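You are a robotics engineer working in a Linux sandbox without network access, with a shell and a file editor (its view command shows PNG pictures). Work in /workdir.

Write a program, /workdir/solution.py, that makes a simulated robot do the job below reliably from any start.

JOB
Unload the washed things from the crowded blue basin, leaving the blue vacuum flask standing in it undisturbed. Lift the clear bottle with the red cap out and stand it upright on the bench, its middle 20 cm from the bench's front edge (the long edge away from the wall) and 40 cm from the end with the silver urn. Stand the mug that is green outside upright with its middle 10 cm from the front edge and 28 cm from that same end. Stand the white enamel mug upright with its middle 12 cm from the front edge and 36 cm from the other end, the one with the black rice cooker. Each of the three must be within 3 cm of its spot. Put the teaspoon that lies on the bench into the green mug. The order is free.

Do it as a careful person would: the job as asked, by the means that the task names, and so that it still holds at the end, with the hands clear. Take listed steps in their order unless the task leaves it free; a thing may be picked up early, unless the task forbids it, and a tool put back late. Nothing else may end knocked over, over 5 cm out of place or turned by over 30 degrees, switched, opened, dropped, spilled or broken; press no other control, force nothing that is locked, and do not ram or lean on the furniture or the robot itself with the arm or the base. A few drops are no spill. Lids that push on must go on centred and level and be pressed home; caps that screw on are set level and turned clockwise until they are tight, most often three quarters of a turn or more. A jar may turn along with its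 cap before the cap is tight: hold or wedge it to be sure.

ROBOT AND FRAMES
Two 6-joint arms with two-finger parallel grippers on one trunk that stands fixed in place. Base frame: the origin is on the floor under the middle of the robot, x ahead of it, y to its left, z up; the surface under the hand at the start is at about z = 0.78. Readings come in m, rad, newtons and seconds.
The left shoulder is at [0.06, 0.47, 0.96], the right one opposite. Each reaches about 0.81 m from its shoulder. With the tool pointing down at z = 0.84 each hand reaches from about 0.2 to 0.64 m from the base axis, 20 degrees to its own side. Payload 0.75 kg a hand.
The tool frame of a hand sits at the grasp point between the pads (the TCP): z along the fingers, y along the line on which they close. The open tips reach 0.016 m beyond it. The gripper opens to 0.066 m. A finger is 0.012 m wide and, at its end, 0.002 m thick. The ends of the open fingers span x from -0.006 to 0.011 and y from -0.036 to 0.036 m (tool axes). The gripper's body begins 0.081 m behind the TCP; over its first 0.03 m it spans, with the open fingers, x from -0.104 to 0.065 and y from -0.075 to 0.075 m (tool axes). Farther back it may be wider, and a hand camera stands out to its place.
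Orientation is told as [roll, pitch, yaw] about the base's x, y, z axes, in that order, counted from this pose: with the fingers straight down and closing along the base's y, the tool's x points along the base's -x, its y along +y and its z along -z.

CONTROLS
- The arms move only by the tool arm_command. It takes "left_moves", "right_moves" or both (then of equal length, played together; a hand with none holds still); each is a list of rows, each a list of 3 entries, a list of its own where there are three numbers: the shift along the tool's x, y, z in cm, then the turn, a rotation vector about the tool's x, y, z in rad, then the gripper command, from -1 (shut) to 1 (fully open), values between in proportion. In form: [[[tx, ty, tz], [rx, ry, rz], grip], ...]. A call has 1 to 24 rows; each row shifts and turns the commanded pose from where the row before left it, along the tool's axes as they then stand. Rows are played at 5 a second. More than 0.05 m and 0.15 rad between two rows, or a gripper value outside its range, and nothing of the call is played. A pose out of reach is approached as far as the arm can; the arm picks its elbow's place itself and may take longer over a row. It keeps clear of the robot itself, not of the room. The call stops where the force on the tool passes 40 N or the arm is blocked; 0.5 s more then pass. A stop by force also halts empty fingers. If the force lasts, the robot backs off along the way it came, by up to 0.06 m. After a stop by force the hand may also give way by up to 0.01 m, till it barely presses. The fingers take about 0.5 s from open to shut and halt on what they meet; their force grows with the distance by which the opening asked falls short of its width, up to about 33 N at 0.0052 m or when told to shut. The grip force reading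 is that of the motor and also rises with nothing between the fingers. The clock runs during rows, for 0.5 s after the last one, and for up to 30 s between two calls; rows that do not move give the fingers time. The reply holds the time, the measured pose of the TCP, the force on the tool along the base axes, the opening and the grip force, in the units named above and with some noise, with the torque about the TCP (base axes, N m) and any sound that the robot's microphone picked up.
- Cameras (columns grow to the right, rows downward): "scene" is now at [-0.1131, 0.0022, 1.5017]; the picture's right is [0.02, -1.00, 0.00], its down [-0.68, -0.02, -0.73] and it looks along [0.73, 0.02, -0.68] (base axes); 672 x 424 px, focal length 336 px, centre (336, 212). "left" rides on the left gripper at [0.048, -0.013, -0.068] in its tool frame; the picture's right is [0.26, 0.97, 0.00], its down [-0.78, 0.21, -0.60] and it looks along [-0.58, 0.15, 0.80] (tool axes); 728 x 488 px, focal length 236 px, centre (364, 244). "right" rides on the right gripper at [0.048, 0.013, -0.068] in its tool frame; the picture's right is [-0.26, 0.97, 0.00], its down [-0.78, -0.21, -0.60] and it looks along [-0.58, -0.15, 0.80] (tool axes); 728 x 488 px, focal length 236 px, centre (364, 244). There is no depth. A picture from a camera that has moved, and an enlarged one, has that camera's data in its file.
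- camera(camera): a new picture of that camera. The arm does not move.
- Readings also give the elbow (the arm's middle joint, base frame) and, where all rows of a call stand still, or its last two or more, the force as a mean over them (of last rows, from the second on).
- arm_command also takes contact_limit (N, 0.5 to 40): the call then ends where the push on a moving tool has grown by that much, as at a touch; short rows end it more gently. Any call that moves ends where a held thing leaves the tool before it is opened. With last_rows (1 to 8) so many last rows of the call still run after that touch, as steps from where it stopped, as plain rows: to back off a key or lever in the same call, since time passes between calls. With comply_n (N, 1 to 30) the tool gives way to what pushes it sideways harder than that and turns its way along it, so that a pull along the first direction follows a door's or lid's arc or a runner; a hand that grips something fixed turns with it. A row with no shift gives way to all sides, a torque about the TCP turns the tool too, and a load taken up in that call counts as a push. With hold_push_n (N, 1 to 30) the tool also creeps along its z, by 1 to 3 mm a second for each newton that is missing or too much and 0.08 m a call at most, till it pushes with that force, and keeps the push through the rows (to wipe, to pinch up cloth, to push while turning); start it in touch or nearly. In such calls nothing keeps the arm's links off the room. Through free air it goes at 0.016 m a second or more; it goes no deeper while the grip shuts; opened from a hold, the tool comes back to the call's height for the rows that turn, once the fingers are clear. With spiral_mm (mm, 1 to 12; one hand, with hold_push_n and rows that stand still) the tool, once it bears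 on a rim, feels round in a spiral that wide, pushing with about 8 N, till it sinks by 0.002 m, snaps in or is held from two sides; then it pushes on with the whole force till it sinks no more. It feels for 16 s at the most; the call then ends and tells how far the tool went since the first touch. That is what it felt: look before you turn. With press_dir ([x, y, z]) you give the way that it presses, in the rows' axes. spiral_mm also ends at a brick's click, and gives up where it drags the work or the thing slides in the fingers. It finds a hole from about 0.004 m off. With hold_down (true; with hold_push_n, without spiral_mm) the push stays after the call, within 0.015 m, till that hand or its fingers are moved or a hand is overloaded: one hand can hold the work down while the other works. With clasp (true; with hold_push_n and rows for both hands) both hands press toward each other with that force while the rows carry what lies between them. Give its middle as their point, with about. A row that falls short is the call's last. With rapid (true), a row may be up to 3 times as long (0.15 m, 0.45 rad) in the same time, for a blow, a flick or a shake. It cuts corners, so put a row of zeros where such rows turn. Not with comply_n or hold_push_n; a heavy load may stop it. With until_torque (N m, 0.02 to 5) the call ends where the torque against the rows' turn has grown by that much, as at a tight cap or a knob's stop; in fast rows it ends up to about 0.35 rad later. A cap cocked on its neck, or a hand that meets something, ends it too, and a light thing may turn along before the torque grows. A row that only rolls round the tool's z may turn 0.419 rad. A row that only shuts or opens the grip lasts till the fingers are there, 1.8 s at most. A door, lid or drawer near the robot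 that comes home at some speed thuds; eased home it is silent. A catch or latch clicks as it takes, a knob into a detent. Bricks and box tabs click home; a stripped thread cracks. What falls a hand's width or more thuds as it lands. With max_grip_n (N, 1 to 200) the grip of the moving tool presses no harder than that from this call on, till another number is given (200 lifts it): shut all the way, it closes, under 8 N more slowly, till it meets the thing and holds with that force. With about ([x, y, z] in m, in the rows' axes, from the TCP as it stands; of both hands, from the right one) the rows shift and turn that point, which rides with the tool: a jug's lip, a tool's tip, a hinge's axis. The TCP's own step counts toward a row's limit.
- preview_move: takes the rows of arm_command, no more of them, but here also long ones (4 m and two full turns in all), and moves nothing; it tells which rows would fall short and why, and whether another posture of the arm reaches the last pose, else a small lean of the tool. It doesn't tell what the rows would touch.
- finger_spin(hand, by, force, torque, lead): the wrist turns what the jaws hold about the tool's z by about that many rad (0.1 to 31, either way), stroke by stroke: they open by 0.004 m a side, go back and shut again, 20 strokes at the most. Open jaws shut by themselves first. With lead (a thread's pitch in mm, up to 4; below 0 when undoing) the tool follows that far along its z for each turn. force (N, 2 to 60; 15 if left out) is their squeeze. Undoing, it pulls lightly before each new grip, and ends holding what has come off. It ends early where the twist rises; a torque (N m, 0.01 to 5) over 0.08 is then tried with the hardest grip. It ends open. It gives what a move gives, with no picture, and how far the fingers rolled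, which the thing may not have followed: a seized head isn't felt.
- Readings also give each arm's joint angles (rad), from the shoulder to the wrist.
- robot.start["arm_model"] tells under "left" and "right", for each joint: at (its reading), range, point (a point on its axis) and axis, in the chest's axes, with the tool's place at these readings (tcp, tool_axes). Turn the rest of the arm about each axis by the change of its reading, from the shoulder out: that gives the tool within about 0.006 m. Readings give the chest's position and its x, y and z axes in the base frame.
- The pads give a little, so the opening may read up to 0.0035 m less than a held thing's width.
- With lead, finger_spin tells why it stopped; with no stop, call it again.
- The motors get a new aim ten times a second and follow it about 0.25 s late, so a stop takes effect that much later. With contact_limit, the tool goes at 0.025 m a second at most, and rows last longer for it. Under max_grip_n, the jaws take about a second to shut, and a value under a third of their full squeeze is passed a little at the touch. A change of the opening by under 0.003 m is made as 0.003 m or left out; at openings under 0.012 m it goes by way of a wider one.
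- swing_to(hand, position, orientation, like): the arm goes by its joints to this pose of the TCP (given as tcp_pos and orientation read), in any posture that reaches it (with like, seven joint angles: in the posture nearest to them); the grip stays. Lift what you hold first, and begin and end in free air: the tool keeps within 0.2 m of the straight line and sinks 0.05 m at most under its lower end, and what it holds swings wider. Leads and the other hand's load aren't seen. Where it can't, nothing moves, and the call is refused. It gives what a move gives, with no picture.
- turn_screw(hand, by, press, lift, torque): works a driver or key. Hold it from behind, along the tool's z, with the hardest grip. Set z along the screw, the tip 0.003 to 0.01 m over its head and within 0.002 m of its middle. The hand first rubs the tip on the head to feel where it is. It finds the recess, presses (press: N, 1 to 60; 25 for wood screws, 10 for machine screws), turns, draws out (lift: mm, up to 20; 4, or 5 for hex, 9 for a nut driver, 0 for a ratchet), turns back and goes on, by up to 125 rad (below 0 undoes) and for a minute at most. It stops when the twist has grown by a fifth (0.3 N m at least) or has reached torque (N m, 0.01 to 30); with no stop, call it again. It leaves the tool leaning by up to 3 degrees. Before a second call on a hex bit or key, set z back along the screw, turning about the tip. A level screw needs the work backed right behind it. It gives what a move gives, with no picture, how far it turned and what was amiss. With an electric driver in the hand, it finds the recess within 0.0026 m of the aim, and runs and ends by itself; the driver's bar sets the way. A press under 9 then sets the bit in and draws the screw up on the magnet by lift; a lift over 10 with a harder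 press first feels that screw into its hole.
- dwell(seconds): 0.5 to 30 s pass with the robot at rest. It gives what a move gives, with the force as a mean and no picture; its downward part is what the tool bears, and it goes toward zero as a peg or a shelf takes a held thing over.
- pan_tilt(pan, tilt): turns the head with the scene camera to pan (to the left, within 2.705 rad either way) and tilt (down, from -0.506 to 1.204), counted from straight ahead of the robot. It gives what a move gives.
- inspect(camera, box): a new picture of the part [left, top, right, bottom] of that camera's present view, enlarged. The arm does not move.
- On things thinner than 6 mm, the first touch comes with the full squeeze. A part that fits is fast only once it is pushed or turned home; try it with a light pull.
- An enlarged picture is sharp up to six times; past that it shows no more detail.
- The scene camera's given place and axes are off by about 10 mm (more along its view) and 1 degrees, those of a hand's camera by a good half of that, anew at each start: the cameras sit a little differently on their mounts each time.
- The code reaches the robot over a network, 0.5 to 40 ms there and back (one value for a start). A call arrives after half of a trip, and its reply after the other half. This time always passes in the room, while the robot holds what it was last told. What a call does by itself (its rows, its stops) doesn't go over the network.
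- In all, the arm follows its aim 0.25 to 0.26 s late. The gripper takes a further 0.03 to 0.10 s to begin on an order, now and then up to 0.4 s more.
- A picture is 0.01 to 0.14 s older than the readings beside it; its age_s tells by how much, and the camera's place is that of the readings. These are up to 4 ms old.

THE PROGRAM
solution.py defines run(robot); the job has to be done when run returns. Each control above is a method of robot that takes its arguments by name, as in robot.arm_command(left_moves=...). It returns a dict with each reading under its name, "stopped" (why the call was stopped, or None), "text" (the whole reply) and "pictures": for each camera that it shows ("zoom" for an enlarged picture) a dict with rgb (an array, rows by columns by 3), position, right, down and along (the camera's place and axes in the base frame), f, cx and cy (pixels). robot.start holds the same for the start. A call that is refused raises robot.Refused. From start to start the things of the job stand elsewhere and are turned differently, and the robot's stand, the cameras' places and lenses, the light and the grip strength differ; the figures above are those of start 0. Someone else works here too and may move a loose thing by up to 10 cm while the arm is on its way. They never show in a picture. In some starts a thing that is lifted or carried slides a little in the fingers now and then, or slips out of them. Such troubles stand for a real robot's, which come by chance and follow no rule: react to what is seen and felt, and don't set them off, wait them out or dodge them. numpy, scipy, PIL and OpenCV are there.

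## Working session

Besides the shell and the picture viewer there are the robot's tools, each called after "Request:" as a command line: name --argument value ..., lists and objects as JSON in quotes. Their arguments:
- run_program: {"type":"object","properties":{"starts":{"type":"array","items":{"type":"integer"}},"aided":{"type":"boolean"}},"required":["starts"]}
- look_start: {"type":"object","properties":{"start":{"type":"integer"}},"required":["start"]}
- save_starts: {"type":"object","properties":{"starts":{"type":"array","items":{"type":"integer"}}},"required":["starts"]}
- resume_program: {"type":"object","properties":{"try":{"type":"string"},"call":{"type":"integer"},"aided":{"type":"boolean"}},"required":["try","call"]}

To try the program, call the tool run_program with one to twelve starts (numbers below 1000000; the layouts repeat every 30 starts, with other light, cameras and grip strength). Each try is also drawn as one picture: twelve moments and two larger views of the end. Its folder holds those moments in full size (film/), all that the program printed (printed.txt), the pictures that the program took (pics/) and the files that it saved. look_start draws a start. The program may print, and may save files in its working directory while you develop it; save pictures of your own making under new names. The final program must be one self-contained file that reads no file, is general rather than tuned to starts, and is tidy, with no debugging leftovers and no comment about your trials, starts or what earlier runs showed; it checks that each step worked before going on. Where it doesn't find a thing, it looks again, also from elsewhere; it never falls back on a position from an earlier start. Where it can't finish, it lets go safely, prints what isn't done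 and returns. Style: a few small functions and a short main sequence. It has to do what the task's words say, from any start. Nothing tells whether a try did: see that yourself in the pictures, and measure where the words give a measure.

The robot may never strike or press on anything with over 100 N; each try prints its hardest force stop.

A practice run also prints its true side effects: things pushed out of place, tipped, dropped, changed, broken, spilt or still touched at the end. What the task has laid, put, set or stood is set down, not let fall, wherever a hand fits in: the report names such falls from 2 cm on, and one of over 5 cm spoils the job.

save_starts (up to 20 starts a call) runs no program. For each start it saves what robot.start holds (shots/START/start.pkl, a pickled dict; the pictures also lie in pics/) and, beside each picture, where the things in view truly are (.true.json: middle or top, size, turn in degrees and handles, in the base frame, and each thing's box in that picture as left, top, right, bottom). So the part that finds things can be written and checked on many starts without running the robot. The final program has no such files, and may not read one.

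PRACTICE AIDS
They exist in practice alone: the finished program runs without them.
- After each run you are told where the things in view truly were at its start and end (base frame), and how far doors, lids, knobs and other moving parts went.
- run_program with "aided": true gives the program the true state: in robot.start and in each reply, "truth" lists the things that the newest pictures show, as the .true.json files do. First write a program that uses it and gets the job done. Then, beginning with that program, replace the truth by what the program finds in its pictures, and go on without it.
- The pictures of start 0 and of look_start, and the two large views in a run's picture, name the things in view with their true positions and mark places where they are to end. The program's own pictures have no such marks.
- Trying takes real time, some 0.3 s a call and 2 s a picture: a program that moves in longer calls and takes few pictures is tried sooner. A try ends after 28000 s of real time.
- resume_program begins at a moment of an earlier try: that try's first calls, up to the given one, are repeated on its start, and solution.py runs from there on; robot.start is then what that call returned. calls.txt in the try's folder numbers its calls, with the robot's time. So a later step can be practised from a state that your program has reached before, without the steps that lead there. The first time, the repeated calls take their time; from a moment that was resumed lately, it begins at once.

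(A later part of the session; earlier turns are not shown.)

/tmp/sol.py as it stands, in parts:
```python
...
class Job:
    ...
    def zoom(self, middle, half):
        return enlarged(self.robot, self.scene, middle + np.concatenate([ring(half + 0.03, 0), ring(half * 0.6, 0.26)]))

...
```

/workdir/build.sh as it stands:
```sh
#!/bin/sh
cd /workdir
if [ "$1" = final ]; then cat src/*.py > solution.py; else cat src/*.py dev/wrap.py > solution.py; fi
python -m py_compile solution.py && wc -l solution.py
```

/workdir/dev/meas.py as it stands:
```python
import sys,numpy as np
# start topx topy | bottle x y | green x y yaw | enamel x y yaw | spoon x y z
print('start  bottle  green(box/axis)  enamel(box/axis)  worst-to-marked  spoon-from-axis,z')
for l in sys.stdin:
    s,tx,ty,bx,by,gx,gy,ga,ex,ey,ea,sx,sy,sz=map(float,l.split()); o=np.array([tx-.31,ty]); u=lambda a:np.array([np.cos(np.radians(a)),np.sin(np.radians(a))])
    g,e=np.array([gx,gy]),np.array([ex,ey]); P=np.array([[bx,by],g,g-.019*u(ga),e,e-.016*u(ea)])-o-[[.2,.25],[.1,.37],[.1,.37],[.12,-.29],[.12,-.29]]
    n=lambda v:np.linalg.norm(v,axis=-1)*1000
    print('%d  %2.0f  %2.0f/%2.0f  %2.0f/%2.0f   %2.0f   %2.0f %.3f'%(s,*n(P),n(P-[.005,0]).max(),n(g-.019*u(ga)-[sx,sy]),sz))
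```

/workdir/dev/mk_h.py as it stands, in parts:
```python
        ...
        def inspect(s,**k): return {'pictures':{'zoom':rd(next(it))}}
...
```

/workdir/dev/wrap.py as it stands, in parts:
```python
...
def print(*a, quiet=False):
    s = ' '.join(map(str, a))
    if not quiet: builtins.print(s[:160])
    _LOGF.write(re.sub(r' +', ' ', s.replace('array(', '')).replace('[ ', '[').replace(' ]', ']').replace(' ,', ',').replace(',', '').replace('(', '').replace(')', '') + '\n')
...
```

```bash
cd /workdir && cat runs/036_start1012/printed.txt; echo "1012 .585 0 .473 .247 .378 .362 -69 .396 -.278 74 .382 .4 .852" | python dev/meas.py
```

```text
start  bottle  green(box/axis)  enamel(box/axis)  worst-to-marked  spoon-from-axis,z
1012   4   9/10  12/ 5   13   23 0.852
```

Request:
run_program --starts '[1013,1014,1015,1016,1017,1018,1019,1020,1021,1022,1023,1024]'

```text
start 1013: the program ran to its end; ended at 632 s after 310 calls; force stops 0; side effects: none; picture: runs/037_start1013/film.png
truly, at the start (base frame, m): water bottle middle [0.465, 0.059, 0.889], turned 180.0 degrees; tea bench top [0.635, 0.0, 0.78], turned -90.0 degrees; mug middle [0.565, 0.031, 0.831], turned -90.0 degrees; enamel mug middle [0.47, -0.081, 0.824], turned 90.0 degrees; teaspoon middle [0.412, 0.246, 0.787], turned 172.0 degrees; vacuum flask middle [0.575, -0.101, 0.91], turned 180.0 degrees; flask cup middle [0.575, -0.101, 1.016], turned 180.0 degrees; basin middle [0.52, -0.026, 0.855], turned -90.0 degrees; urn tap lever middle [0.62, 0.45, 0.953], turned to 0.0 degrees (shut 0.0, open 60.0)
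truly, at the end (base frame, m): water bottle middle [0.53, 0.246, 0.885], turned -166.0 degrees; tea bench top [0.635, 0.0, 0.78], turned -90.0 degrees; mug middle [0.433, 0.36, 0.827], turned -77.0 degrees; enamel mug middle [0.451, -0.284, 0.82], turned 73.0 degrees; teaspoon middle [0.448, 0.394, 0.853], turned -139.0 degrees; vacuum flask middle [0.575, -0.101, 0.91], turned 180.0 degrees; urn tap lever middle [0.62, 0.45, 0.953], turned to 0.0 degrees (shut 0.0, open 60.0); urn lid middle [0.776, 0.45, 1.187], turned -90.0 degrees
truly, parts that move: urn tap lever turns from 0 (shut) to 60 (open) degrees: 0 at the start, 0 to 0 on the way, 0 at the end; urn heat dial turns from 180 (shut) to 0 (open) degrees: 180 at the start, 180 to 180 on the way, 180 at the end; rice cooker heat dial turns from 210 (shut) to 0 (open) degrees: 210 at the start, 210 to 210 on the way, 210 at the end
the right arm stopped in row 21 (right hand): the held thing left the tool; the commanded pose is now the measured one
the right arm can't reach that far
the left hand does not hold the teaspoon
the teaspoon did not get to its place

start 1014: the program ran to its end; ended at 613 s after 294 calls; force stops 0; side effects: none; picture: runs/037_start1014/film.png
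truly, at the start (base frame, m): water bottle middle [0.415, -0.006, 0.889], turned 180.0 degrees; mug middle [0.515, -0.034, 0.831], turned -90.0 degrees; enamel mug middle [0.42, -0.146, 0.824], turned 90.0 degrees; teaspoon middle [0.297, 0.21, 0.787], turned -77.0 degrees; vacuum flask middle [0.525, -0.166, 0.91], turned -180.0 degrees; flask cup middle [0.525, -0.166, 1.016], turned 180.0 degrees; basin middle [0.47, -0.091, 0.855], turned -90.0 degrees; urn tap lever middle [0.57, 0.4, 0.953], turned to 0.0 degrees (shut 0.0, open 60.0)
truly, at the end (base frame, m): water bottle middle [0.479, 0.199, 0.885], turned -151.0 degrees; tea bench top [0.585, -0.05, 0.78], turned -90.0 degrees; mug middle [0.38, 0.307, 0.827], turned -74.0 degrees; enamel mug middle [0.409, -0.337, 0.82], turned -7.0 degrees; teaspoon middle [0.377, 0.303, 0.851], turned 91.0 degrees; vacuum flask middle [0.525, -0.166, 0.91], turned 180.0 degrees; urn lid middle [0.726, 0.4, 1.187], turned -90.0 degrees; urn tap lever middle [0.57, 0.4, 0.953], turned to 0.0 degrees (shut 0.0, open 60.0); flask cup middle [0.525, -0.166, 1.016], turned 180.0 degrees; rice cooker lid middle [0.698, -0.5, 0.995], turned -90.0 degrees
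truly, parts that move: urn tap lever turns from 0 (shut) to 60 (open) degrees: 0 at the start, 0 to 0 on the way, 0 at the end; urn heat dial turns from 180 (shut) to 0 (open) degrees: 180 at the start, 180 to 180 on the way, 180 at the end; rice cooker heat dial turns from 210 (shut) to 0 (open) degrees: 210 at the start, 210 to 210 on the way, 210 at the end
the left hand does not see the green mug where it was
the left arm can't reach that far
the green mug did not get to its place

start 1015: the program ran to its end; ended at 2010 s after 745 calls; force stops 0; side effects: water tipped; water was dropped, not set down; picture: runs/037_start1015/film.png
truly, at the start (base frame, m): water bottle middle [0.386, 0.085, 0.889], turned 180.0 degrees; tea bench top [0.585, 0.0, 0.78], turned -90.0 degrees; mug middle [0.486, 0.057, 0.831], turned -90.0 degrees; enamel mug middle [0.391, -0.055, 0.824], turned 90.0 degrees; teaspoon middle [0.346, 0.278, 0.787], turned -6.0 degrees; vacuum flask middle [0.496, -0.075, 0.91], turned 180.0 degrees; flask cup middle [0.496, -0.075, 1.016], turned 180.0 degrees; basin middle [0.441, 0.0, 0.855], turned -90.0 degrees; urn tap lever middle [0.57, 0.45, 0.953], turned to 0.0 degrees (shut 0.0, open 60.0); urn lid middle [0.726, 0.45, 1.187], turned -90.0 degrees
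truly, at the end (base frame, m): water bottle middle [0.504, 0.559, 0.811], turned 62.0 degrees; tea bench top [0.585, 0.0, 0.78], turned -90.0 degrees; mug middle [0.38, 0.364, 0.827], turned -64.0 degrees; enamel mug middle [0.403, -0.301, 0.82], turned -82.0 degrees; teaspoon middle [0.375, 0.358, 0.852], turned 97.0 degrees; vacuum flask middle [0.496, -0.075, 0.91], turned 180.0 degrees; urn lid middle [0.726, 0.45, 1.187], turned -90.0 degrees; urn tap lever middle [0.57, 0.45, 0.953], turned to 0.0 degrees (shut 0.0, open 60.0); rice cooker lid middle [0.698, -0.45, 0.995], turned -90.0 degrees; noodle bowl middle [0.405, -0.5, 0.822], turned 180.0 degrees
truly, parts that move: urn tap lever turns from 0 (shut) to 60 (open) degrees: 0 at the start, 0 to 0 on the way, 0 at the end; urn heat dial turns from 180 (shut) to 0 (open) degrees: 180 at the start, 180 to 180 on the way, 180 at the end; rice cooker heat dial turns from 210 (shut) to 0 (open) degrees: 210 at the start, 210 to 210 on the way, 210 at the end
the left arm stopped in row 24 (left hand): the held thing left the tool; the commanded pose is now the measured one
the bottle did not get to its place
the bottle is not in sight
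the bottle is not in sight
the bottle is not in sight
the bottle is not in sight
the bottle is not in sight
the bottle is not in sight
the bottle is not in sight
the bottle is not in sight
the bottle is not in sight
the bottle is not in sight
the bottle is not in sight
the bottle is not in sight
the bottle is not in sight
the bottle is not in sight
Not done: bottle

start 1016: the program ran to its end; ended at 574 s after 258 calls; force stops 0; side effects: none; picture: runs/037_start1016/film.png
truly, at the start (base frame, m): water bottle middle [0.329, -0.015, 0.889], turned 180.0 degrees; tea bench top [0.535, -0.1, 0.78], turned -90.0 degrees; mug middle [0.429, -0.043, 0.831], turned -90.0 degrees; enamel mug middle [0.334, -0.155, 0.824], turned 90.0 degrees; teaspoon middle [0.316, 0.129, 0.787], turned 179.0 degrees; vacuum flask middle [0.439, -0.175, 0.91], turned 180.0 degrees; flask cup middle [0.439, -0.175, 1.016], turned 180.0 degrees; basin middle [0.384, -0.1, 0.855], turned -90.0 degrees; urn tap lever middle [0.52, 0.35, 0.953], turned to 0.0 degrees (shut 0.0, open 60.0); water jug middle [0.649, 0.03, 0.885], turned -90.0 degrees; urn lid middle [0.676, 0.35, 1.187], turned -90.0 degrees; urn heat dial middle [0.567, 0.41, 0.831], turned to 180.0 degrees (shut 180.0, open 0.0)
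truly, at the end (base frame, m): water bottle middle [0.425, 0.154, 0.885], turned -165.0 degrees; tea bench top [0.535, -0.1, 0.78], turned -90.0 degrees; mug middle [0.326, 0.269, 0.827], turned -74.0 degrees; enamel mug middle [0.355, -0.383, 0.82], turned -14.0 degrees; teaspoon middle [0.332, 0.307, 0.852], turned -123.0 degrees; vacuum flask middle [0.439, -0.175, 0.91], turned 180.0 degrees; urn lid middle [0.676, 0.35, 1.187], turned -90.0 degrees; urn tap lever middle [0.52, 0.35, 0.953], turned to 0.0 degrees (shut 0.0, open 60.0); flask cup middle [0.439, -0.175, 1.016], turned 180.0 degrees; rice cooker lid middle [0.648, -0.55, 0.995], turned -90.0 degrees
truly, parts that move: urn tap lever turns from 0 (shut) to 60 (open) degrees: 0 at the start, 0 to 0 on the way, 0 at the end; urn heat dial turns from 180 (shut) to 0 (open) degrees: 180 at the start, 180 to 180 on the way, 180 at the end; rice cooker heat dial turns from 210 (shut) to 0 (open) degrees: 210 at the start, 210 to 210 on the way, 210 at the end
the left hand does not see the teaspoon where it was

start 1017: the program ran to its end; ended at 530 s after 249 calls; force stops 0; side effects: none; picture: runs/037_start1017/film.png
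truly, at the start (base frame, m): water bottle middle [0.465, -0.003, 0.889], turned 180.0 degrees; tea bench top [0.635, -0.05, 0.78], turned -90.0 degrees; mug middle [0.565, -0.031, 0.831], turned -90.0 degrees; enamel mug middle [0.47, -0.143, 0.824], turned 90.0 degrees; teaspoon middle [0.39, 0.189, 0.787], turned 43.0 degrees; vacuum flask middle [0.575, -0.163, 0.91], turned 180.0 degrees; flask cup middle [0.575, -0.163, 1.016], turned 180.0 degrees; basin middle [0.52, -0.088, 0.855], turned -90.0 degrees
truly, at the end (base frame, m): water bottle middle [0.54, 0.2, 0.885], turned -150.0 degrees; tea bench top [0.635, -0.05, 0.78], turned -90.0 degrees; mug middle [0.429, 0.314, 0.827], turned 3.0 degrees; enamel mug middle [0.453, -0.343, 0.82], turned -12.0 degrees; teaspoon middle [0.399, 0.296, 0.85], turned 66.0 degrees; vacuum flask middle [0.575, -0.163, 0.91], turned 180.0 degrees; urn tap lever middle [0.62, 0.4, 0.953], turned to 0.0 degrees (shut 0.0, open 60.0); urn lid middle [0.776, 0.4, 1.187], turned -90.0 degrees; flask cup middle [0.575, -0.163, 1.016], turned 180.0 degrees
truly, parts that move: urn tap lever turns from 0 (shut) to 60 (open) degrees: 0 at the start, 0 to 0 on the way, 0 at the end; urn heat dial turns from 180 (shut) to 0 (open) degrees: 180 at the start, 180 to 180 on the way, 180 at the end; rice cooker heat dial turns from 210 (shut) to 0 (open) degrees: 210 at the start, 210 to 210 on the way, 210 at the end

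start 1018: the program ran to its end; ended at 511 s after 232 calls; force stops 0; side effects: none; picture: runs/037_start1018/film.png
truly, at the start (base frame, m): water bottle middle [0.415, 0.062, 0.889], turned 180.0 degrees; tea bench top [0.585, -0.05, 0.78], turned -90.0 degrees; mug middle [0.515, 0.034, 0.831], turned -90.0 degrees; enamel mug middle [0.42, -0.078, 0.824], turned 90.0 degrees; teaspoon middle [0.36, 0.198, 0.787], turned -6.0 degrees; vacuum flask middle [0.525, -0.098, 0.91], turned 180.0 degrees; flask cup middle [0.525, -0.098, 1.016], turned 180.0 degrees; basin middle [0.47, -0.023, 0.855], turned -90.0 degrees; urn tap lever middle [0.57, 0.4, 0.953], turned to 0.0 degrees (shut 0.0, open 60.0)
truly, at the end (base frame, m): water bottle middle [0.484, 0.204, 0.885], turned -151.0 degrees; tea bench top [0.585, -0.05, 0.78], turned -90.0 degrees; mug middle [0.382, 0.33, 0.827], turned 72.0 degrees; enamel mug middle [0.403, -0.335, 0.82], turned 14.0 degrees; teaspoon middle [0.383, 0.293, 0.85], turned 99.0 degrees; vacuum flask middle [0.525, -0.098, 0.91], turned 180.0 degrees; urn lid middle [0.726, 0.4, 1.187], turned -90.0 degrees; urn tap lever middle [0.57, 0.4, 0.953], turned to 0.0 degrees (shut 0.0, open 60.0); rice cooker lid middle [0.698, -0.5, 0.995], turned -90.0 degrees
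truly, parts that move: urn tap lever turns from 0 (shut) to 60 (open) degrees: 0 at the start, 0 to 0 on the way, 0 at the end; urn heat dial turns from 180 (shut) to 0 (open) degrees: 180 at the start, 180 to 180 on the way, 180 at the end; rice cooker heat dial turns from 210 (shut) to 0 (open) degrees: 210 at the start, 210 to 210 on the way, 210 at the end

start 1019: the program ran to its end; ended at 500 s after 220 calls; force stops 0; side effects: none; picture: runs/037_start1019/film.png
truly, at the start (base frame, m): water bottle middle [0.341, 0.085, 0.889], turned 180.0 degrees; tea bench top [0.535, 0.0, 0.78], turned -90.0 degrees; mug middle [0.441, 0.057, 0.831], turned -90.0 degrees; enamel mug middle [0.346, -0.055, 0.824], turned 90.0 degrees; teaspoon middle [0.292, 0.239, 0.787], turned -6.0 degrees; vacuum flask middle [0.451, -0.075, 0.91], turned 180.0 degrees; flask cup middle [0.451, -0.075, 1.016], turned 180.0 degrees; basin middle [0.396, 0.0, 0.855], turned -90.0 degrees; urn tap lever middle [0.52, 0.45, 0.953], turned to 0.0 degrees (shut 0.0, open 60.0); lid middle [0.691, -0.13, 0.887], turned -90.0 degrees
truly, at the end (base frame, m): water bottle middle [0.433, 0.244, 0.885], turned -150.0 degrees; tea bench top [0.535, 0.0, 0.78], turned -90.0 degrees; mug middle [0.342, 0.372, 0.827], turned 20.0 degrees; enamel mug middle [0.356, -0.289, 0.82], turned -2.0 degrees; teaspoon middle [0.319, 0.345, 0.851], turned 61.0 degrees; vacuum flask middle [0.451, -0.075, 0.91], turned 180.0 degrees; urn lid middle [0.676, 0.45, 1.187], turned -90.0 degrees; urn tap lever middle [0.52, 0.45, 0.953], turned to 0.0 degrees (shut 0.0, open 60.0); rice cooker lid middle [0.648, -0.45, 0.995], turned -90.0 degrees
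truly, parts that move: urn tap lever turns from 0 (shut) to 60 (open) degrees: 0 at the start, 0 to 0 on the way, 0 at the end; rice cooker heat dial turns from 210 (shut) to 0 (open) degrees: 210 at the start, 210 to 210 on the way, 210 at the end; urn heat dial turns from 180 (shut) to 0 (open) degrees: 180 at the start, 180 to 180 on the way, 180 at the end

start 1020: the program ran to its end; ended at 494 s after 221 calls; force stops 0; side effects: none; picture: runs/037_start1020/film.png
truly, at the start (base frame, m): water bottle middle [0.365, 0.062, 0.889], turned 180.0 degrees; mug middle [0.465, 0.034, 0.831], turned -90.0 degrees; enamel mug middle [0.37, -0.078, 0.824], turned 90.0 degrees; teaspoon middle [0.261, 0.243, 0.787], turned -95.0 degrees; vacuum flask middle [0.475, -0.098, 0.91], turned -180.0 degrees; flask cup middle [0.475, -0.098, 1.016], turned 180.0 degrees; urn tap lever middle [0.52, 0.45, 0.953], turned to 0.0 degrees (shut 0.0, open 60.0); basin middle [0.42, -0.023, 0.855], turned -90.0 degrees; urn lid middle [0.676, 0.45, 1.187], turned -90.0 degrees; urn heat dial middle [0.567, 0.51, 0.831], turned to 180.0 degrees (shut 180.0, open 0.0); urn middle [0.65, 0.45, 0.975], turned -90.0 degrees; water jug middle [0.685, 0.107, 0.885], turned -90.0 degrees
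truly, at the end (base frame, m): water bottle middle [0.429, 0.248, 0.885], turned -150.0 degrees; tea bench top [0.535, 0.0, 0.78], turned -90.0 degrees; mug middle [0.333, 0.366, 0.827], turned -24.0 degrees; enamel mug middle [0.356, -0.295, 0.82], turned -29.0 degrees; teaspoon middle [0.326, 0.393, 0.851], turned -119.0 degrees; vacuum flask middle [0.475, -0.098, 0.91], turned -180.0 degrees; urn lid middle [0.676, 0.45, 1.187], turned -90.0 degrees; urn tap lever middle [0.52, 0.45, 0.953], turned to 0.0 degrees (shut 0.0, open 60.0); rice cooker lid middle [0.648, -0.45, 0.995], turned -90.0 degrees; flask cup middle [0.475, -0.098, 1.016], turned -180.0 degrees
truly, parts that move: urn tap lever turns from 0 (shut) to 60 (open) degrees: 0 at the start, 0 to 0 on the way, 0 at the end; urn heat dial turns from 180 (shut) to 0 (open) degrees: 180 at the start, 180 to 180 on the way, 180 at the end; rice cooker heat dial turns from 210 (shut) to 0 (open) degrees: 210 at the start, 210 to 210 on the way, 210 at the end

start 1021: the program ran to its end; ended at 530 s after 235 calls; force stops 0; side effects: none; picture: runs/037_start1021/film.png
truly, at the start (base frame, m): water bottle middle [0.339, 0.035, 0.889], turned 180.0 degrees; tea bench top [0.535, -0.05, 0.78], turned -90.0 degrees; mug middle [0.439, 0.007, 0.831], turned -90.0 degrees; enamel mug middle [0.344, -0.105, 0.824], turned 90.0 degrees; teaspoon middle [0.291, 0.172, 0.787], turned -10.0 degrees; vacuum flask middle [0.449, -0.125, 0.91], turned -180.0 degrees; flask cup middle [0.449, -0.125, 1.016], turned 180.0 degrees; basin middle [0.394, -0.05, 0.855], turned -90.0 degrees; urn tap lever middle [0.52, 0.4, 0.953], turned to 0.0 degrees (shut 0.0, open 60.0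); water jug middle [0.659, 0.08, 0.885], turned -90.0 degrees; urn lid middle [0.676, 0.4, 1.187], turned -90.0 degrees
truly, at the end (base frame, m): water bottle middle [0.434, 0.198, 0.885], turned -150.0 degrees; tea bench top [0.535, -0.05, 0.78], turned -90.0 degrees; mug middle [0.334, 0.317, 0.827], turned -41.0 degrees; enamel mug middle [0.343, -0.333, 0.82], turned 60.0 degrees; teaspoon middle [0.312, 0.31, 0.85], turned 57.0 degrees; vacuum flask middle [0.449, -0.125, 0.91], turned 180.0 degrees; urn lid middle [0.676, 0.4, 1.187], turned -90.0 degrees; urn tap lever middle [0.52, 0.4, 0.953], turned to 0.0 degrees (shut 0.0, open 60.0); rice cooker lid middle [0.648, -0.5, 0.995], turned -90.0 degrees; flask cup middle [0.449, -0.125, 1.016], turned 180.0 degrees
truly, parts that move: urn tap lever turns from 0 (shut) to 60 (open) degrees: 0 at the start, 0 to 0 on the way, 0 at the end; urn heat dial turns from 180 (shut) to 0 (open) degrees: 180 at the start, 180 to 180 on the way, 180 at the end; rice cooker heat dial turns from 210 (shut) to 0 (open) degrees: 210 at the start, 210 to 210 on the way, 210 at the end
the right hand does not see the enamel mug where it was

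start 1022: the program ran to its end; ended at 637 s after 315 calls; force stops 0; side effects: none; picture: runs/037_start1022/film.png
truly, at the start (base frame, m): water bottle middle [0.438, -0.015, 0.889], turned 180.0 degrees; tea bench top [0.635, -0.1, 0.78], turned -90.0 degrees; mug middle [0.538, -0.043, 0.831], turned -90.0 degrees; enamel mug middle [0.443, -0.155, 0.824], turned 90.0 degrees; teaspoon middle [0.383, 0.14, 0.787], turned 180.0 degrees; vacuum flask middle [0.548, -0.175, 0.91], turned 180.0 degrees; flask cup middle [0.548, -0.175, 1.016], turned 180.0 degrees; basin middle [0.493, -0.1, 0.855], turned -90.0 degrees
truly, at the end (base frame, m): water bottle middle [0.524, 0.141, 0.885], turned -167.0 degrees; tea bench top [0.635, -0.1, 0.78], turned -90.0 degrees; mug middle [0.436, 0.26, 0.827], turned -38.0 degrees; enamel mug middle [0.454, -0.398, 0.82], turned -49.0 degrees; teaspoon middle [0.438, 0.288, 0.852], turned -135.0 degrees; vacuum flask middle [0.548, -0.175, 0.91], turned 180.0 degrees; urn tap lever middle [0.62, 0.35, 0.953], turned to 0.0 degrees (shut 0.0, open 60.0); flask cup middle [0.548, -0.175, 1.016], turned 180.0 degrees; urn lid middle [0.776, 0.35, 1.187], turned -90.0 degrees
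truly, parts that move: urn tap lever turns from 0 (shut) to 60 (open) degrees: 0 at the start, 0 to 0 on the way, 0 at the end; urn heat dial turns from 180 (shut) to 0 (open) degrees: 180 at the start, 180 to 180 on the way, 180 at the end; rice cooker heat dial turns from 210 (shut) to 0 (open) degrees: 210 at the start, 210 to 210 on the way, 210 at the end
the left arm stopped in row 3 (left hand): the held thing left the tool; the commanded pose is now the measured one
the bottle did not get to its place
the left arm stopped in row 4 (left hand): the held thing left the tool; the commanded pose is now the measured one
the bottle did not get to its place
the left hand does not see the teaspoon where it was

start 1023: the program ran to its end; ended at 566 s after 274 calls; force stops 0; side effects: none; picture: runs/037_start1023/film.png
truly, at the start (base frame, m): water bottle middle [0.465, -0.004, 0.889], turned 180.0 degrees; tea bench top [0.635, -0.05, 0.78], turned -90.0 degrees; mug middle [0.565, -0.032, 0.831], turned -90.0 degrees; enamel mug middle [0.47, -0.144, 0.824], turned 90.0 degrees; teaspoon middle [0.388, 0.135, 0.787], turned -167.0 degrees; vacuum flask middle [0.575, -0.164, 0.91], turned -180.0 degrees; flask cup middle [0.575, -0.164, 1.016], turned 180.0 degrees; basin middle [0.52, -0.089, 0.855], turned -90.0 degrees
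truly, at the end (base frame, m): water bottle middle [0.528, 0.196, 0.885], turned -164.0 degrees; tea bench top [0.635, -0.05, 0.78], turned -90.0 degrees; mug middle [0.437, 0.309, 0.827], turned -66.0 degrees; enamel mug middle [0.461, -0.337, 0.82], turned -8.0 degrees; teaspoon middle [0.443, 0.344, 0.852], turned -126.0 degrees; vacuum flask middle [0.575, -0.164, 0.91], turned -180.0 degrees; urn lid middle [0.776, 0.4, 1.187], turned -90.0 degrees; urn tap lever middle [0.62, 0.4, 0.953], turned to 0.0 degrees (shut 0.0, open 60.0); flask cup middle [0.575, -0.164, 1.016], turned -180.0 degrees
truly, parts that move: urn tap lever turns from 0 (shut) to 60 (open) degrees: 0 at the start, 0 to 0 on the way, 0 at the end; urn heat dial turns from 180 (shut) to 0 (open) degrees: 180 at the start, 180 to 180 on the way, 180 at the end; rice cooker heat dial turns from 210 (shut) to 0 (open) degrees: 210 at the start, 210 to 210 on the way, 210 at the end
the left hand does not see the green mug where it was

start 1024: the program ran to its end; ended at 599 s after 282 calls; force stops 0; side effects: none; picture: runs/037_start1024/film.png
truly, at the start (base frame, m): water bottle middle [0.386, 0.085, 0.889], turned 180.0 degrees; tea bench top [0.585, 0.0, 0.78], turned -90.0 degrees; mug middle [0.486, 0.057, 0.831], turned -90.0 degrees; enamel mug middle [0.391, -0.055, 0.824], turned 90.0 degrees; teaspoon middle [0.327, 0.219, 0.787], turned 179.0 degrees; vacuum flask middle [0.496, -0.075, 0.91], turned 180.0 degrees; flask cup middle [0.496, -0.075, 1.016], turned 180.0 degrees; basin middle [0.441, 0.0, 0.855], turned -90.0 degrees; urn tap lever middle [0.57, 0.45, 0.953], turned to 0.0 degrees (shut 0.0, open 60.0); water jug middle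 [0.706, 0.13, 0.885], turned -90.0 degrees; urn lid middle [0.726, 0.45, 1.187], turned -90.0 degrees; urn heat dial middle [0.617, 0.51, 0.831], turned to 180.0 degrees (shut 180.0, open 0.0); urn middle [0.701, 0.45, 0.975], turned -90.0 degrees
truly, at the end (base frame, m): water bottle middle [0.476, 0.25, 0.885], turned 178.0 degrees; tea bench top [0.585, 0.0, 0.78], turned -90.0 degrees; mug middle [0.377, 0.362, 0.827], turned -74.0 degrees; enamel mug middle [0.408, -0.288, 0.82], turned -4.0 degrees; teaspoon middle [0.361, 0.362, 0.85], turned 56.0 degrees; vacuum flask middle [0.496, -0.075, 0.91], turned 180.0 degrees; urn lid middle [0.726, 0.45, 1.187], turned -90.0 degrees; urn tap lever middle [0.57, 0.45, 0.953], turned to 0.0 degrees (shut 0.0, open 60.0); rice cooker lid middle [0.698, -0.45, 0.995], turned -90.0 degrees
truly, parts that move: urn tap lever turns from 0 (shut) to 60 (open) degrees: 0 at the start, 0 to 0 on the way, 0 at the end; urn heat dial turns from 180 (shut) to 0 (open) degrees: 180 at the start, 180 to 180 on the way, 180 at the end; rice cooker heat dial turns from 210 (shut) to 0 (open) degrees: 210 at the start, 210 to 210 on the way, 210 at the end
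the left arm stopped in row 13 (left hand): the held thing left the tool; the commanded pose is now the measured one
the teaspoon did not get to its place
```

```bash
cd /workdir; python dev/meas.py <<'EOF'
1013 .635 0 .53 .246 .433 .36 -77 .451 -.284 73 .448 .394 .853
1014 .585 -.05 .479 .199 .38 .307 -74 .409 -.337 -7 .377 .303 .851
1016 .535 -.1 .425 .154 .326 .269 -74 .355 -.383 -14 .332 .307 .852
1017 .635 -.05 .54 .2 .429 .314 3 .453 -.343 -12 .399 .296 .85
1018 .585 -.05 .484 .204 .382 .33 72 .403 -.335 14 .383 .293 .85
1019 .535 0 .433 .244 .342 .372 20 .356 -.289 -2 .319 .345 .851
1020 .535 0 .429 .248 .333 .366 -24 .356 -.295 -29 .326 .393 .851
1021 .535 -.05 .434 .198 .334 .317 -41 .343 -.333 60 .312 .31 .85
1022 .635 -.1 .524 .141 .436 .26 -38 .454 -.398 -49 .438 .288 .852
1023 .635 -.05 .528 .196 .437 .309 -66 .461 -.337 -8 .443 .344 .852
1024 .585 0 .476 .25 .377 .362 -74 .408 -.288 -4 .361 .362 .85
EOF
ls runs/037_start1015 runs/037_start1015/film; grep -n "left the tool" runs/037_start1015/calls.txt | cut -c1-300; sed -n 1,5p runs/037_start1015/calls.txt | cut -c1-300
```

```text
start  bottle  green(box/axis)  enamel(box/axis)  worst-to-marked  spoon-from-axis,z
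1013   6  13/ 9   8/ 9   10   25 0.853
1014   4  14/ 5  14/ 5   13   22 0.851
1016   4   1/18  12/12   20   23 0.852
1017  15   7/17   9/ 8   21   20 0.850
1018  10  12/ 8   9/ 8   13   20 0.850
1019  10  17/ 5  11/ 5   12   21 0.851
1020   4   9/10  12/ 4   15   22 0.851
1021   9   9/11   7/12   16   21 0.850
1022   9  15/ 4  12/ 4   12   24 0.852
1023   5  16/ 8  16/ 5   13   22 0.852
1024   1   8/11  13/ 4   13   21 0.850
runs/037_start1015:
calls.txt
film
film.png
pics
printed.txt
solution.py

runs/037_start1015/film:
00_0s.png
01_55s.png
02_100s.png
03_191s.png
04_299s.png
05_485s.png
06_678s.png
07_946s.png
08_1169s.png
09_1443s.png
10_1690s.png
11_2010s.png
1 0.8 s swing_to
2 6.0 s arm_command
3 7.5 s arm_command
4 10.2 s arm_command
5 10.2 s camera
```

View /workdir/runs/037_start1015/film.png

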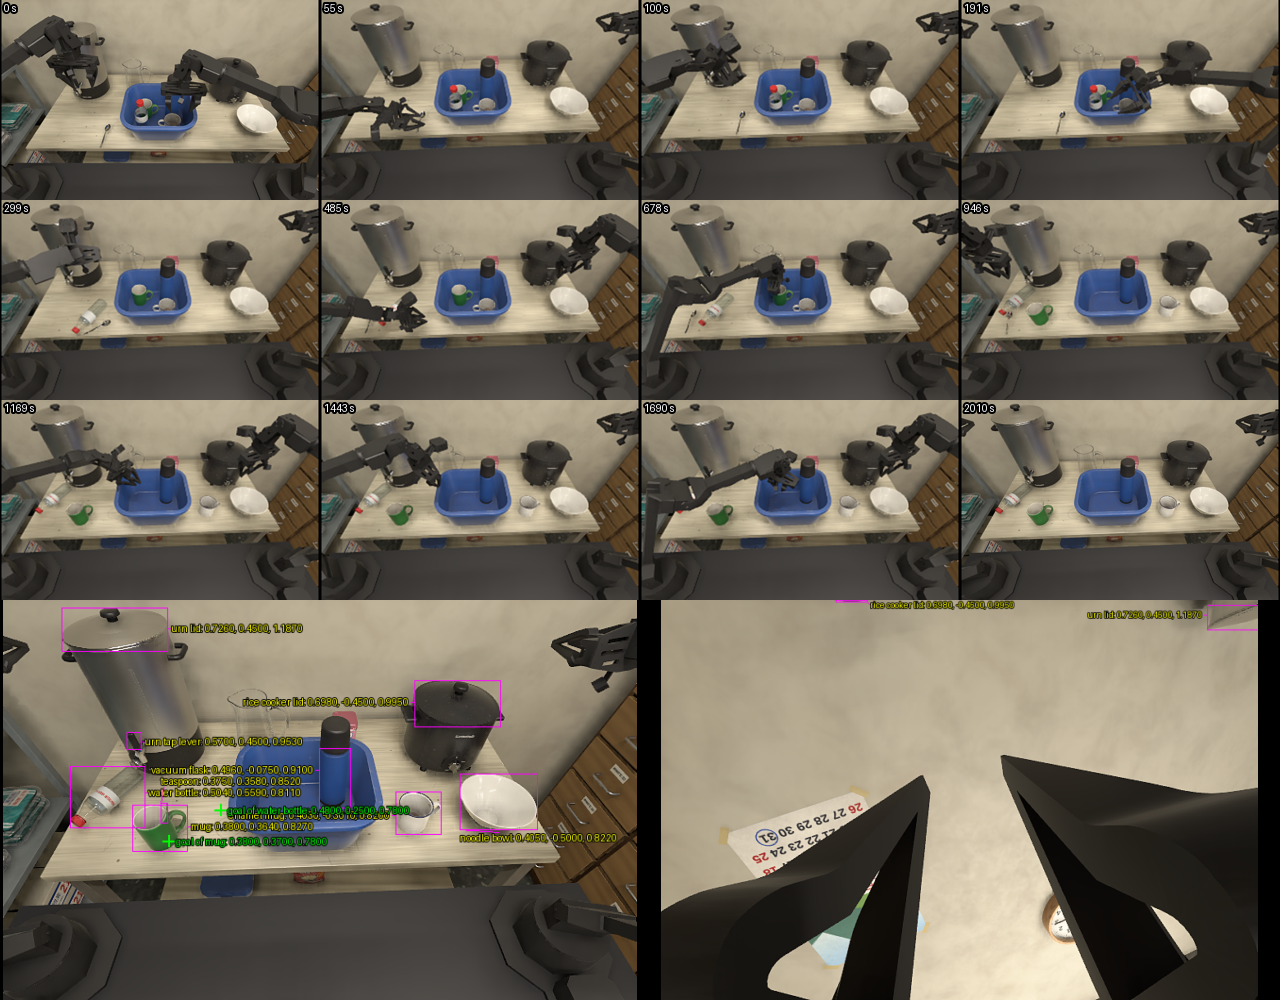

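```bash
cd /workdir && awk '$2>240 && $2<305' runs/037_start1015/calls.txt | tr '\n' ';'; echo; ls runs/037_start1015/pics | grep png | sed -n 45,62p | tr '\n' ' '; echo; cat dev/wrap.py; echo; awk '$2>240 && $2<400' runs/037_start1022/calls.txt | tr '\n' ';'
```

```text
89 246.4 s arm_command;90 246.4 s camera;91 252.6 s arm_command;92 252.6 s camera;93 259.2 s arm_command;94 260.7 s arm_command;95 260.7 s camera;96 267.2 s arm_command;97 271.9 s arm_command;98 271.9 s inspect;99 271.9 s inspect;100 271.9 s inspect;101 280.3 s arm_command;102 281.2 s arm_command;103 281.2 s camera;104 282.9 s arm_command;105 282.9 s camera;106 284.3 s arm_command;107 284.3 s camera;108 285.8 s arm_command;109 287.4 s arm_command;110 288.3 s arm_command;111 295.5 s arm_command;112 297.1 s arm_command;113 298.6 s arm_command;114 300.1 s arm_command;
125_zoom.png 126_zoom.png 127_zoom.png 130_left.png 133_left.png 135_left.png 145_zoom.png 146_zoom.png 147_zoom.png 149_left.png 152_left.png 154_right.png 157_left.png 161_left.png 163_left.png 165_left.png 175_left.png 177_left.png 


# ================================================================ development only
import pickle, time, traceback
np.set_printoptions(precision=3, suppress=True, linewidth=200, legacy='1.25')
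import builtins, re
_LOGF = open('log.txt', 'w', buffering=1)
def print(*a, quiet=False):
    s = ' '.join(map(str, a))
    if not quiet: builtins.print(s[:160])
    _LOGF.write(re.sub(r' +', ' ', s.replace('array(', '')).replace('[ ', '[').replace(' ]', ']').replace(' ,', ',').replace(',', '').replace('(', '').replace(')', '') + '\n')
TN = {'water bottle': BOTTLE, 'mug': GREEN_MUG, 'enamel mug': ENAMEL_MUG, 'teaspoon': SPOON}
FINDS = []
TRUTH, VIEWS, STATE = {}, [], {'n': 0, 't': 0}


def _true(thing):
    t = TRUTH.get(next(k for k, v in TN.items() if v is thing))
    if t is None or 'urn tap lever' not in TRUTH: return None
    c = np.array(t['centre']); a = np.radians(t['yaw']); c[2] = t['foot_top_z'][0]
    if 'mug' in t['name']: c = c - np.array([np.cos(a), np.sin(a), 0]) * (t['size'][0] - t['size'][1]) / 2
    l = TRUTH['urn tap lever']['centre']
    return (c - [l[0] - 0.295, l[1] - 0.45, 0.78]).round(3), t['yaw'], t['tilt']


def _p(T): return None if T is None else (T[:3, 3].round(3), round(np.degrees(np.arctan2(T[1, 0], T[0, 0]))))


class Spy:
    def __init__(s, robot): s.r = robot; s.start = robot.start; s.Refused = robot.Refused
    def __getattr__(s, name):
        def call(**kw):
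            r = getattr(s.r, name)(**kw); STATE['n'] += 1; STATE['t'] = r.get('t', STATE['t'])
            for t in r.get('truth') or []: TRUTH[t['name']] = t
            if r.get('pictures'): STATE['pic'] = list(r['pictures'].values())[0]
            if name in ('arm_command', 'swing_to'):
                extra = [l for l in r['text'].split('\n') if not l.startswith(('left_', 'right_', 'chest', 'stops so', 'head', 't:', 'left joints', 'right joints'))]
                if extra: print('   #%d' % STATE['n'], name, extra, r['left_joint angles'], r['right_joint angles'], quiet=True)
            return r
        return call


def _wrap(owner, name, after):
    f = getattr(owner, name) if not isinstance(owner, dict) else owner[name]
    def g(*a, **k):
        t0 = time.process_time(); r = f(*a, **k); after(r, time.process_time() - t0, *a, **k); return r
    owner.__setitem__(name, g) if isinstance(owner, dict) else setattr(owner, name, g)


def _log(*a): print('#%d' % STATE['n'], *a, quiet=True)
def _view(r, dt, s, picture, beige=1.0, frame=np.eye(4)):
    s.index = len(VIEWS)
    VIEWS.append((STATE['n'], {**picture, 'rgb': cv2.imencode('.jpg', picture['rgb'], [cv2.IMWRITE_JPEG_QUALITY, 98, cv2.IMWRITE_JPEG_SAMPLING_FACTOR, cv2.IMWRITE_JPEG_SAMPLING_FACTOR_444])[1]}, beige, frame, dict(TRUTH), [(a.tool(), a.opening) for a in STATE.get('arms', [])]))
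_wrap(View, '__init__', _view)
_wrap(Job, '__init__', lambda r, dt, s, robot: STATE.update(arms=s.arms))
def _find(r, dt, s, view, near, half, close=False):
    FINDS.append(('close' if close else 'find', view.index, s.name, near, half))
    if not close and r[0] > 0.35: _log('  v%d' % view.index, 'find', s.name, round(r[0], 2), _p(r[1]), 'true', _true(s))
def _track(r, dt, s, view, pose):
    FINDS.append(('track', view.index, s.name, pose, None))
    _log('  v%d' % view.index, 'CLOSE', s.name, round(r[0], 2), _p(r[1]), 'true', _true(s))
for _c in (Bottle, Mug, Spoon): _wrap(_c, 'find', _find); _wrap(_c, 'track', _track)
_wrap(globals(), 'least_squares', lambda r, dt, *a, **k: len(r.x) == 21 and _log('CAL n', (len(r.fun) - 21) // 3, 'res %.2f max %.1f' % (np.abs(r.fun).mean(), np.abs(r.fun).max()), np.degrees(r.x[3:]).round(1), r.x[:3]))
def _m(m):
    if m.arm is None: return 'NO_MOVE'
    return '%s %s cost %.3f grip %s z%s y%s place %s' % (m.thing.name, m.arm.hand, m.cost, m.before[:3, 3].round(3), m.before[:3, 2].round(2), m.before[:3, 1].round(2), _p(m.place))
_wrap(Job, 'next_move', lambda r, dt, s, t: _log('MOVE', _m(r), 'cpu %.1f' % dt))
_wrap(globals(), 'route', lambda r, dt, arm, room, b, opening, load=NO_LOAD, mass=0: _log('  route M %.2f gap %.3f strain %.2f top %.2f cpu %.1f' % (1.08 + 0.04 * np.log(arm.burden(arm.joints(r), mass).max() / 0.03), room.arm_gaps(arm, arm.joints(r), opening, load).min(), strain(arm.joints(r)).max(), r[:, 2, 3].max(), dt)))
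_wrap(Arm, 'go', lambda r, dt, s, goal, **k: _log('   go', goal[:3, 3], 'err', (steps(goal, s.tool()) * [1000, 1000, 1000, 57, 57, 57]).round(1), 'op', s.reply[s.hand + '_opening']))
_wrap(Arm, 'touch_down', lambda r, dt, s, *a, **k: _log('   touch', True, s.tool()[:3, 3], s.reply[s.hand + '_wrist_force']))
_td = Arm.touch_down
def _td2(s, *a, **k):
    STATE['td'] = []; r = _td(s, *a, **k); _log('   steps', STATE.pop('td')); return r
Arm.touch_down = _td2
_wrap(Arm, 'play', lambda r, dt, s, c: STATE.get('td', []).append('%.1f/%.0f' % (s.tool()[2, 3] * 1000, s.reply[s.hand + '_wrist_force'][2])))
_wrap(Arm, 'grip', lambda r, dt, s, o: _log('   grip', o, s.reply[s.hand + '_opening'], s.reply[s.hand + '_wrist_force']))
_wrap(Spoon, 'stands_in', lambda r, dt, *a: _log('  stands_in', r))
_wrap(Job, 'put_down', lambda r, dt, s, m: _log('PUT', m.thing.name))
_run = run


def run(robot):
    try: _run(Spy(robot))
    except Exception: print(traceback.format_exc(), quiet=True); raise
    finally:
        _log('END cpu %.0f t %.0f' % (time.process_time(), STATE['t'])); pickle.dump(VIEWS, open('views.pkl', 'wb')); pickle.dump(FINDS, open('finds.pkl', 'wb'))

90 244.1 s arm_command;91 248.6 s arm_command;92 248.6 s camera;93 256.5 s arm_command;94 259.1 s arm_command;95 259.1 s camera;96 265.7 s arm_command;97 268.6 s arm_command;98 268.6 s inspect;99 268.7 s inspect;100 268.7 s inspect;101 275.8 s arm_command;102 282.3 s arm_command;103 283.0 s arm_command;104 283.1 s camera;105 284.9 s arm_command;106 284.9 s camera;107 286.6 s arm_command;108 287.3 s arm_command;109 288.0 s arm_command;110 288.8 s arm_command;111 289.5 s arm_command;112 290.2 s arm_command;113 290.9 s arm_command;114 291.7 s arm_command;115 293.0 s arm_command;116 294.3 s arm_command;117 299.8 s arm_command;118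 301.4 s arm_command;119 302.2 s arm_command;120 302.9 s arm_command;121 303.6 s arm_command;122 304.4 s arm_command;123 305.1 s arm_command;124 305.8 s arm_command;125 306.5 s arm_command;126 307.5 s arm_command;127 308.2 s arm_command;128 309.5 s arm_command;129 311.1 s arm_command;130 312.8 s arm_command;131 318.6 s arm_command;132 318.6 s inspect;133 318.6 s inspect;134 318.7 s inspect;135 322.1 s arm_command;136 328.5 s arm_command;137 329.4 s arm_command;138 330.6 s arm_command;139 331.5 s arm_command;140 331.5 s camera;141 333.1 s arm_command;142 334.0 s arm_command;143 334.0 s camera;144 335.6 s arm_command;145 335.6 s camera;146 336.9 s arm_command;147 338.5 s arm_command;148 339.8 s arm_command;149 341.6 s arm_command;150 343.2 s arm_command;151 344.7 s arm_command;152 346.2 s arm_command;153 352.7 s arm_command;154 352.7 s inspect;155 352.8 s inspect;156 352.8 s inspect;157 363.0 s arm_command;158 364.1 s arm_command;159 364.1 s camera;160 365.7 s arm_command;161 365.8 s camera;162 367.1 s arm_command;163 367.2 s camera;164 368.8 s arm_command;165 370.3 s arm_command;166 372.4 s arm_command;167 373.9 s arm_command;168 375.5 s arm_command;169 377.0 s arm_command;170 384.1 s arm_command;171 384.1 s inspect;172 384.2 s inspect;173 384.2 s inspect;174 395.7 s arm_command;175 397.3 s arm_command;176 398.6 s arm_command;177 398.6 s camera;
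```

```bash
cd /workdir && cat > dev/probe.py <<'EOF'
import numpy as np
def run(robot):
    r=robot.start
    print({k[5:]:v for k,v in r.items() if k.startswith('left_') and 'elbow' not in k}, r.get('stopped'))
    T={}
    for rep in (robot.camera(camera='left'), robot.inspect(camera='scene',box=[90,20,400,300])):
        for t in rep.get('truth') or []: T[t['name']]=t
    t=T.get('water bottle'); print(t and {k:t[k] for k in ('centre','yaw','tilt','foot_top_z')})
EOF
cp dev/probe.py solution.py
```

```text
(no output)
```

Request:
resume_program --try "037_start1015" --call 110 --aided true

```text
start 1015: the program ran to its end; ended at 288 s after 2 calls; force stops 0; side effects: water is still touched; picture: runs/038_start1015/film.png
truly, at the start (base frame, m): water bottle middle [0.386, 0.085, 0.889], turned 180.0 degrees; tea bench top [0.585, 0.0, 0.78], turned -90.0 degrees; mug middle [0.486, 0.057, 0.831], turned -90.0 degrees; enamel mug middle [0.391, -0.055, 0.824], turned 90.0 degrees; teaspoon middle [0.346, 0.278, 0.787], turned -6.0 degrees; vacuum flask middle [0.496, -0.075, 0.91], turned 180.0 degrees; flask cup middle [0.496, -0.075, 1.016], turned 180.0 degrees; basin middle [0.441, 0.0, 0.855], turned -90.0 degrees; urn tap lever middle [0.57, 0.45, 0.953], turned to 0.0 degrees (shut 0.0, open 60.0); urn lid middle [0.726, 0.45, 1.187], turned -90.0 degrees
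truly, at the end (base frame, m): water bottle middle [0.384, 0.083, 0.892], turned 178.0 degrees; tea bench top [0.585, 0.0, 0.78], turned -90.0 degrees; mug middle [0.486, 0.057, 0.831], turned -90.0 degrees; enamel mug middle [0.391, -0.055, 0.824], turned 90.0 degrees; teaspoon middle [0.346, 0.278, 0.787], turned -6.0 degrees; vacuum flask middle [0.496, -0.075, 0.91], turned 180.0 degrees; basin middle [0.441, 0.0, 0.855], turned -90.0 degrees; flask cup middle [0.496, -0.075, 1.016], turned 180.0 degrees; water jug middle [0.706, 0.13, 0.885], turned -90.0 degrees; urn tap lever middle [0.57, 0.45, 0.953], turned to 0.0 degrees (shut 0.0, open 60.0); lid middle [0.736, -0.13, 0.887], turned -90.0 degrees; rice cooker lid middle [0.698, -0.45, 0.995], turned -90.0 degrees; tea tin middle [0.736, -0.13, 0.836], turned -90.0 degrees
truly, parts that move: urn tap lever turns from 0 (shut) to 60 (open) degrees: 0 at the start, 0 to 0 on the way, 0 at the end; urn heat dial turns from 180 (shut) to 0 (open) degrees: 180 at the start, 180 to 180 on the way, 180 at the end; rice cooker heat dial turns from 210 (shut) to 0 (open) degrees: 210 at the start, 210 to 210 on the way, 210 at the end
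{'tcp_pos': [0.389, 0.0816, 1.0085], 'orientation': [-0.039, -0.944, -0.471], 'wrist_force': [2.1, -3.6, -16.1], 'ft_torque': [0.27, -0.12, 0.21], 'opening': 0.0304, 'finger_force': 32.9, 'joint angles': [1.023, 0.101, 0.0, 1.906, -1.035, 0.473, 1.323]} None
{'centre': [0.384, 0.083, 0.892], 'yaw': 178.0, 'tilt': 0, 'foot_top_z': [0.786, 0.997]}
```

Request:
resume_program --try "037_start1015" --call 111 --aided true

```text
start 1015: the program ran to its end; ended at 295 s after 2 calls; force stops 0; side effects: water is still touched; picture: runs/039_start1015/film.png
truly, at the start (base frame, m): water bottle middle [0.386, 0.085, 0.889], turned 180.0 degrees; tea bench top [0.585, 0.0, 0.78], turned -90.0 degrees; mug middle [0.486, 0.057, 0.831], turned -90.0 degrees; enamel mug middle [0.391, -0.055, 0.824], turned 90.0 degrees; teaspoon middle [0.346, 0.278, 0.787], turned -6.0 degrees; vacuum flask middle [0.496, -0.075, 0.91], turned 180.0 degrees; flask cup middle [0.496, -0.075, 1.016], turned 180.0 degrees; basin middle [0.441, 0.0, 0.855], turned -90.0 degrees; urn tap lever middle [0.57, 0.45, 0.953], turned to 0.0 degrees (shut 0.0, open 60.0); urn lid middle [0.726, 0.45, 1.187], turned -90.0 degrees
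truly, at the end (base frame, m): water bottle middle [0.469, 0.269, 0.984], turned -140.0 degrees; tea bench top [0.585, 0.0, 0.78], turned -90.0 degrees; mug middle [0.486, 0.057, 0.831], turned -90.0 degrees; enamel mug middle [0.391, -0.055, 0.824], turned 90.0 degrees; teaspoon middle [0.346, 0.278, 0.787], turned -6.0 degrees; vacuum flask middle [0.496, -0.075, 0.91], turned 180.0 degrees; urn tap lever middle [0.57, 0.45, 0.953], turned to 0.0 degrees (shut 0.0, open 60.0); urn lid middle [0.726, 0.45, 1.187], turned -90.0 degrees; water jug middle [0.706, 0.13, 0.885], turned -90.0 degrees; flask cup middle [0.496, -0.075, 1.016], turned 180.0 degrees; basin middle [0.441, 0.0, 0.855], turned -90.0 degrees; urn heat dial middle [0.617, 0.51, 0.831], turned to 180.0 degrees (shut 180.0, open 0.0); urn middle [0.701, 0.45, 0.975], turned -90.0 degrees; rice cooker lid middle [0.698, -0.45, 0.995], turned -90.0 degrees
truly, parts that move: urn tap lever turns from 0 (shut) to 60 (open) degrees: 0 at the start, 0 to 0 on the way, 0 at the end; urn heat dial turns from 180 (shut) to 0 (open) degrees: 180 at the start, 180 to 180 on the way, 180 at the end
{'tcp_pos': [0.4694, 0.2734, 1.1005], 'orientation': [-0.094, -0.965, 0.262], 'wrist_force': [-0.1, -1.6, 1.5], 'ft_torque': [0.1, 0.17, 0.2], 'opening': 0.0304, 'finger_force': 32.6, 'joint angles': [0.731, -0.08, 0.0, 1.819, -0.93, 0.911, 1.354]} None
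{'centre': [0.469, 0.269, 0.984], 'yaw': -140.0, 'tilt': 3, 'foot_top_z': [0.877, 1.091]}
```

```bash
cd /workdir && ./build.sh final && ls runs/038_start1015/pics runs/039_start1015/pics && python - <<'EOF'
import cv2,glob,numpy as np
L=[]
for r in ('038','039'):
    f=sorted(glob.glob(f'runs/{r}_start1015/pics/*left.png'))[-1]; z=sorted(glob.glob(f'runs/{r}_start1015/pics/*zoom.png'))[-1]
    a=cv2.imread(f)[60:420,150:600]; b=cv2.resize(cv2.imread(z),(400,360),interpolation=cv2.INTER_AREA); L.append(np.hstack([a,b]))
cv2.imwrite('/tmp/m.png',np.vstack(L))
EOF
```

```text
1232 solution.py
runs/038_start1015/pics:
140_left.json
140_left.png
141_zoom.json
141_zoom.png

runs/039_start1015/pics:
142_left.json
142_left.png
143_zoom.json
143_zoom.png
```

View /tmp/m.png

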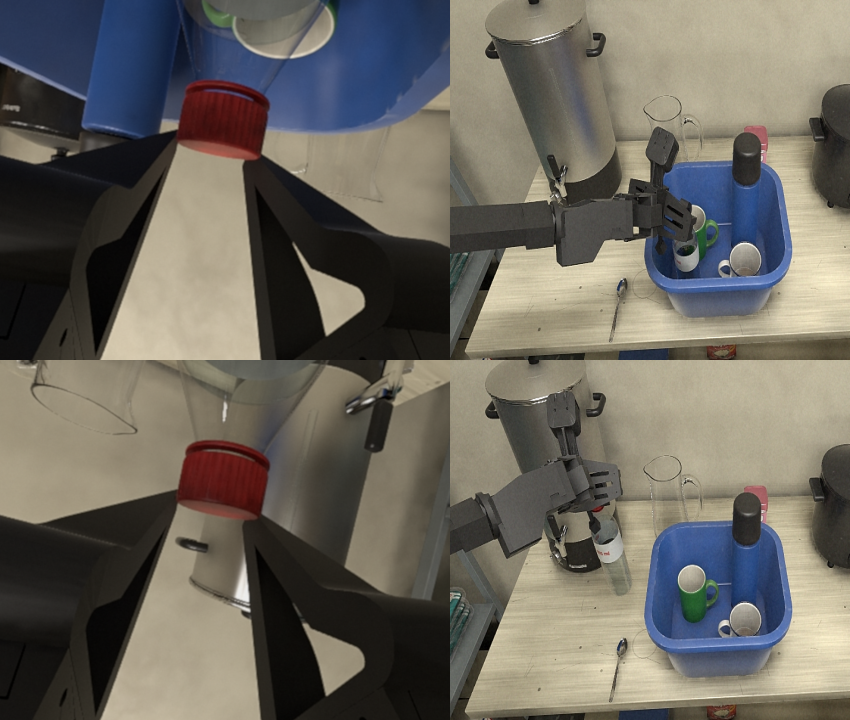

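```bash
cd /workdir && cp dev/probe.py solution.py
```

```text
(no output)
```

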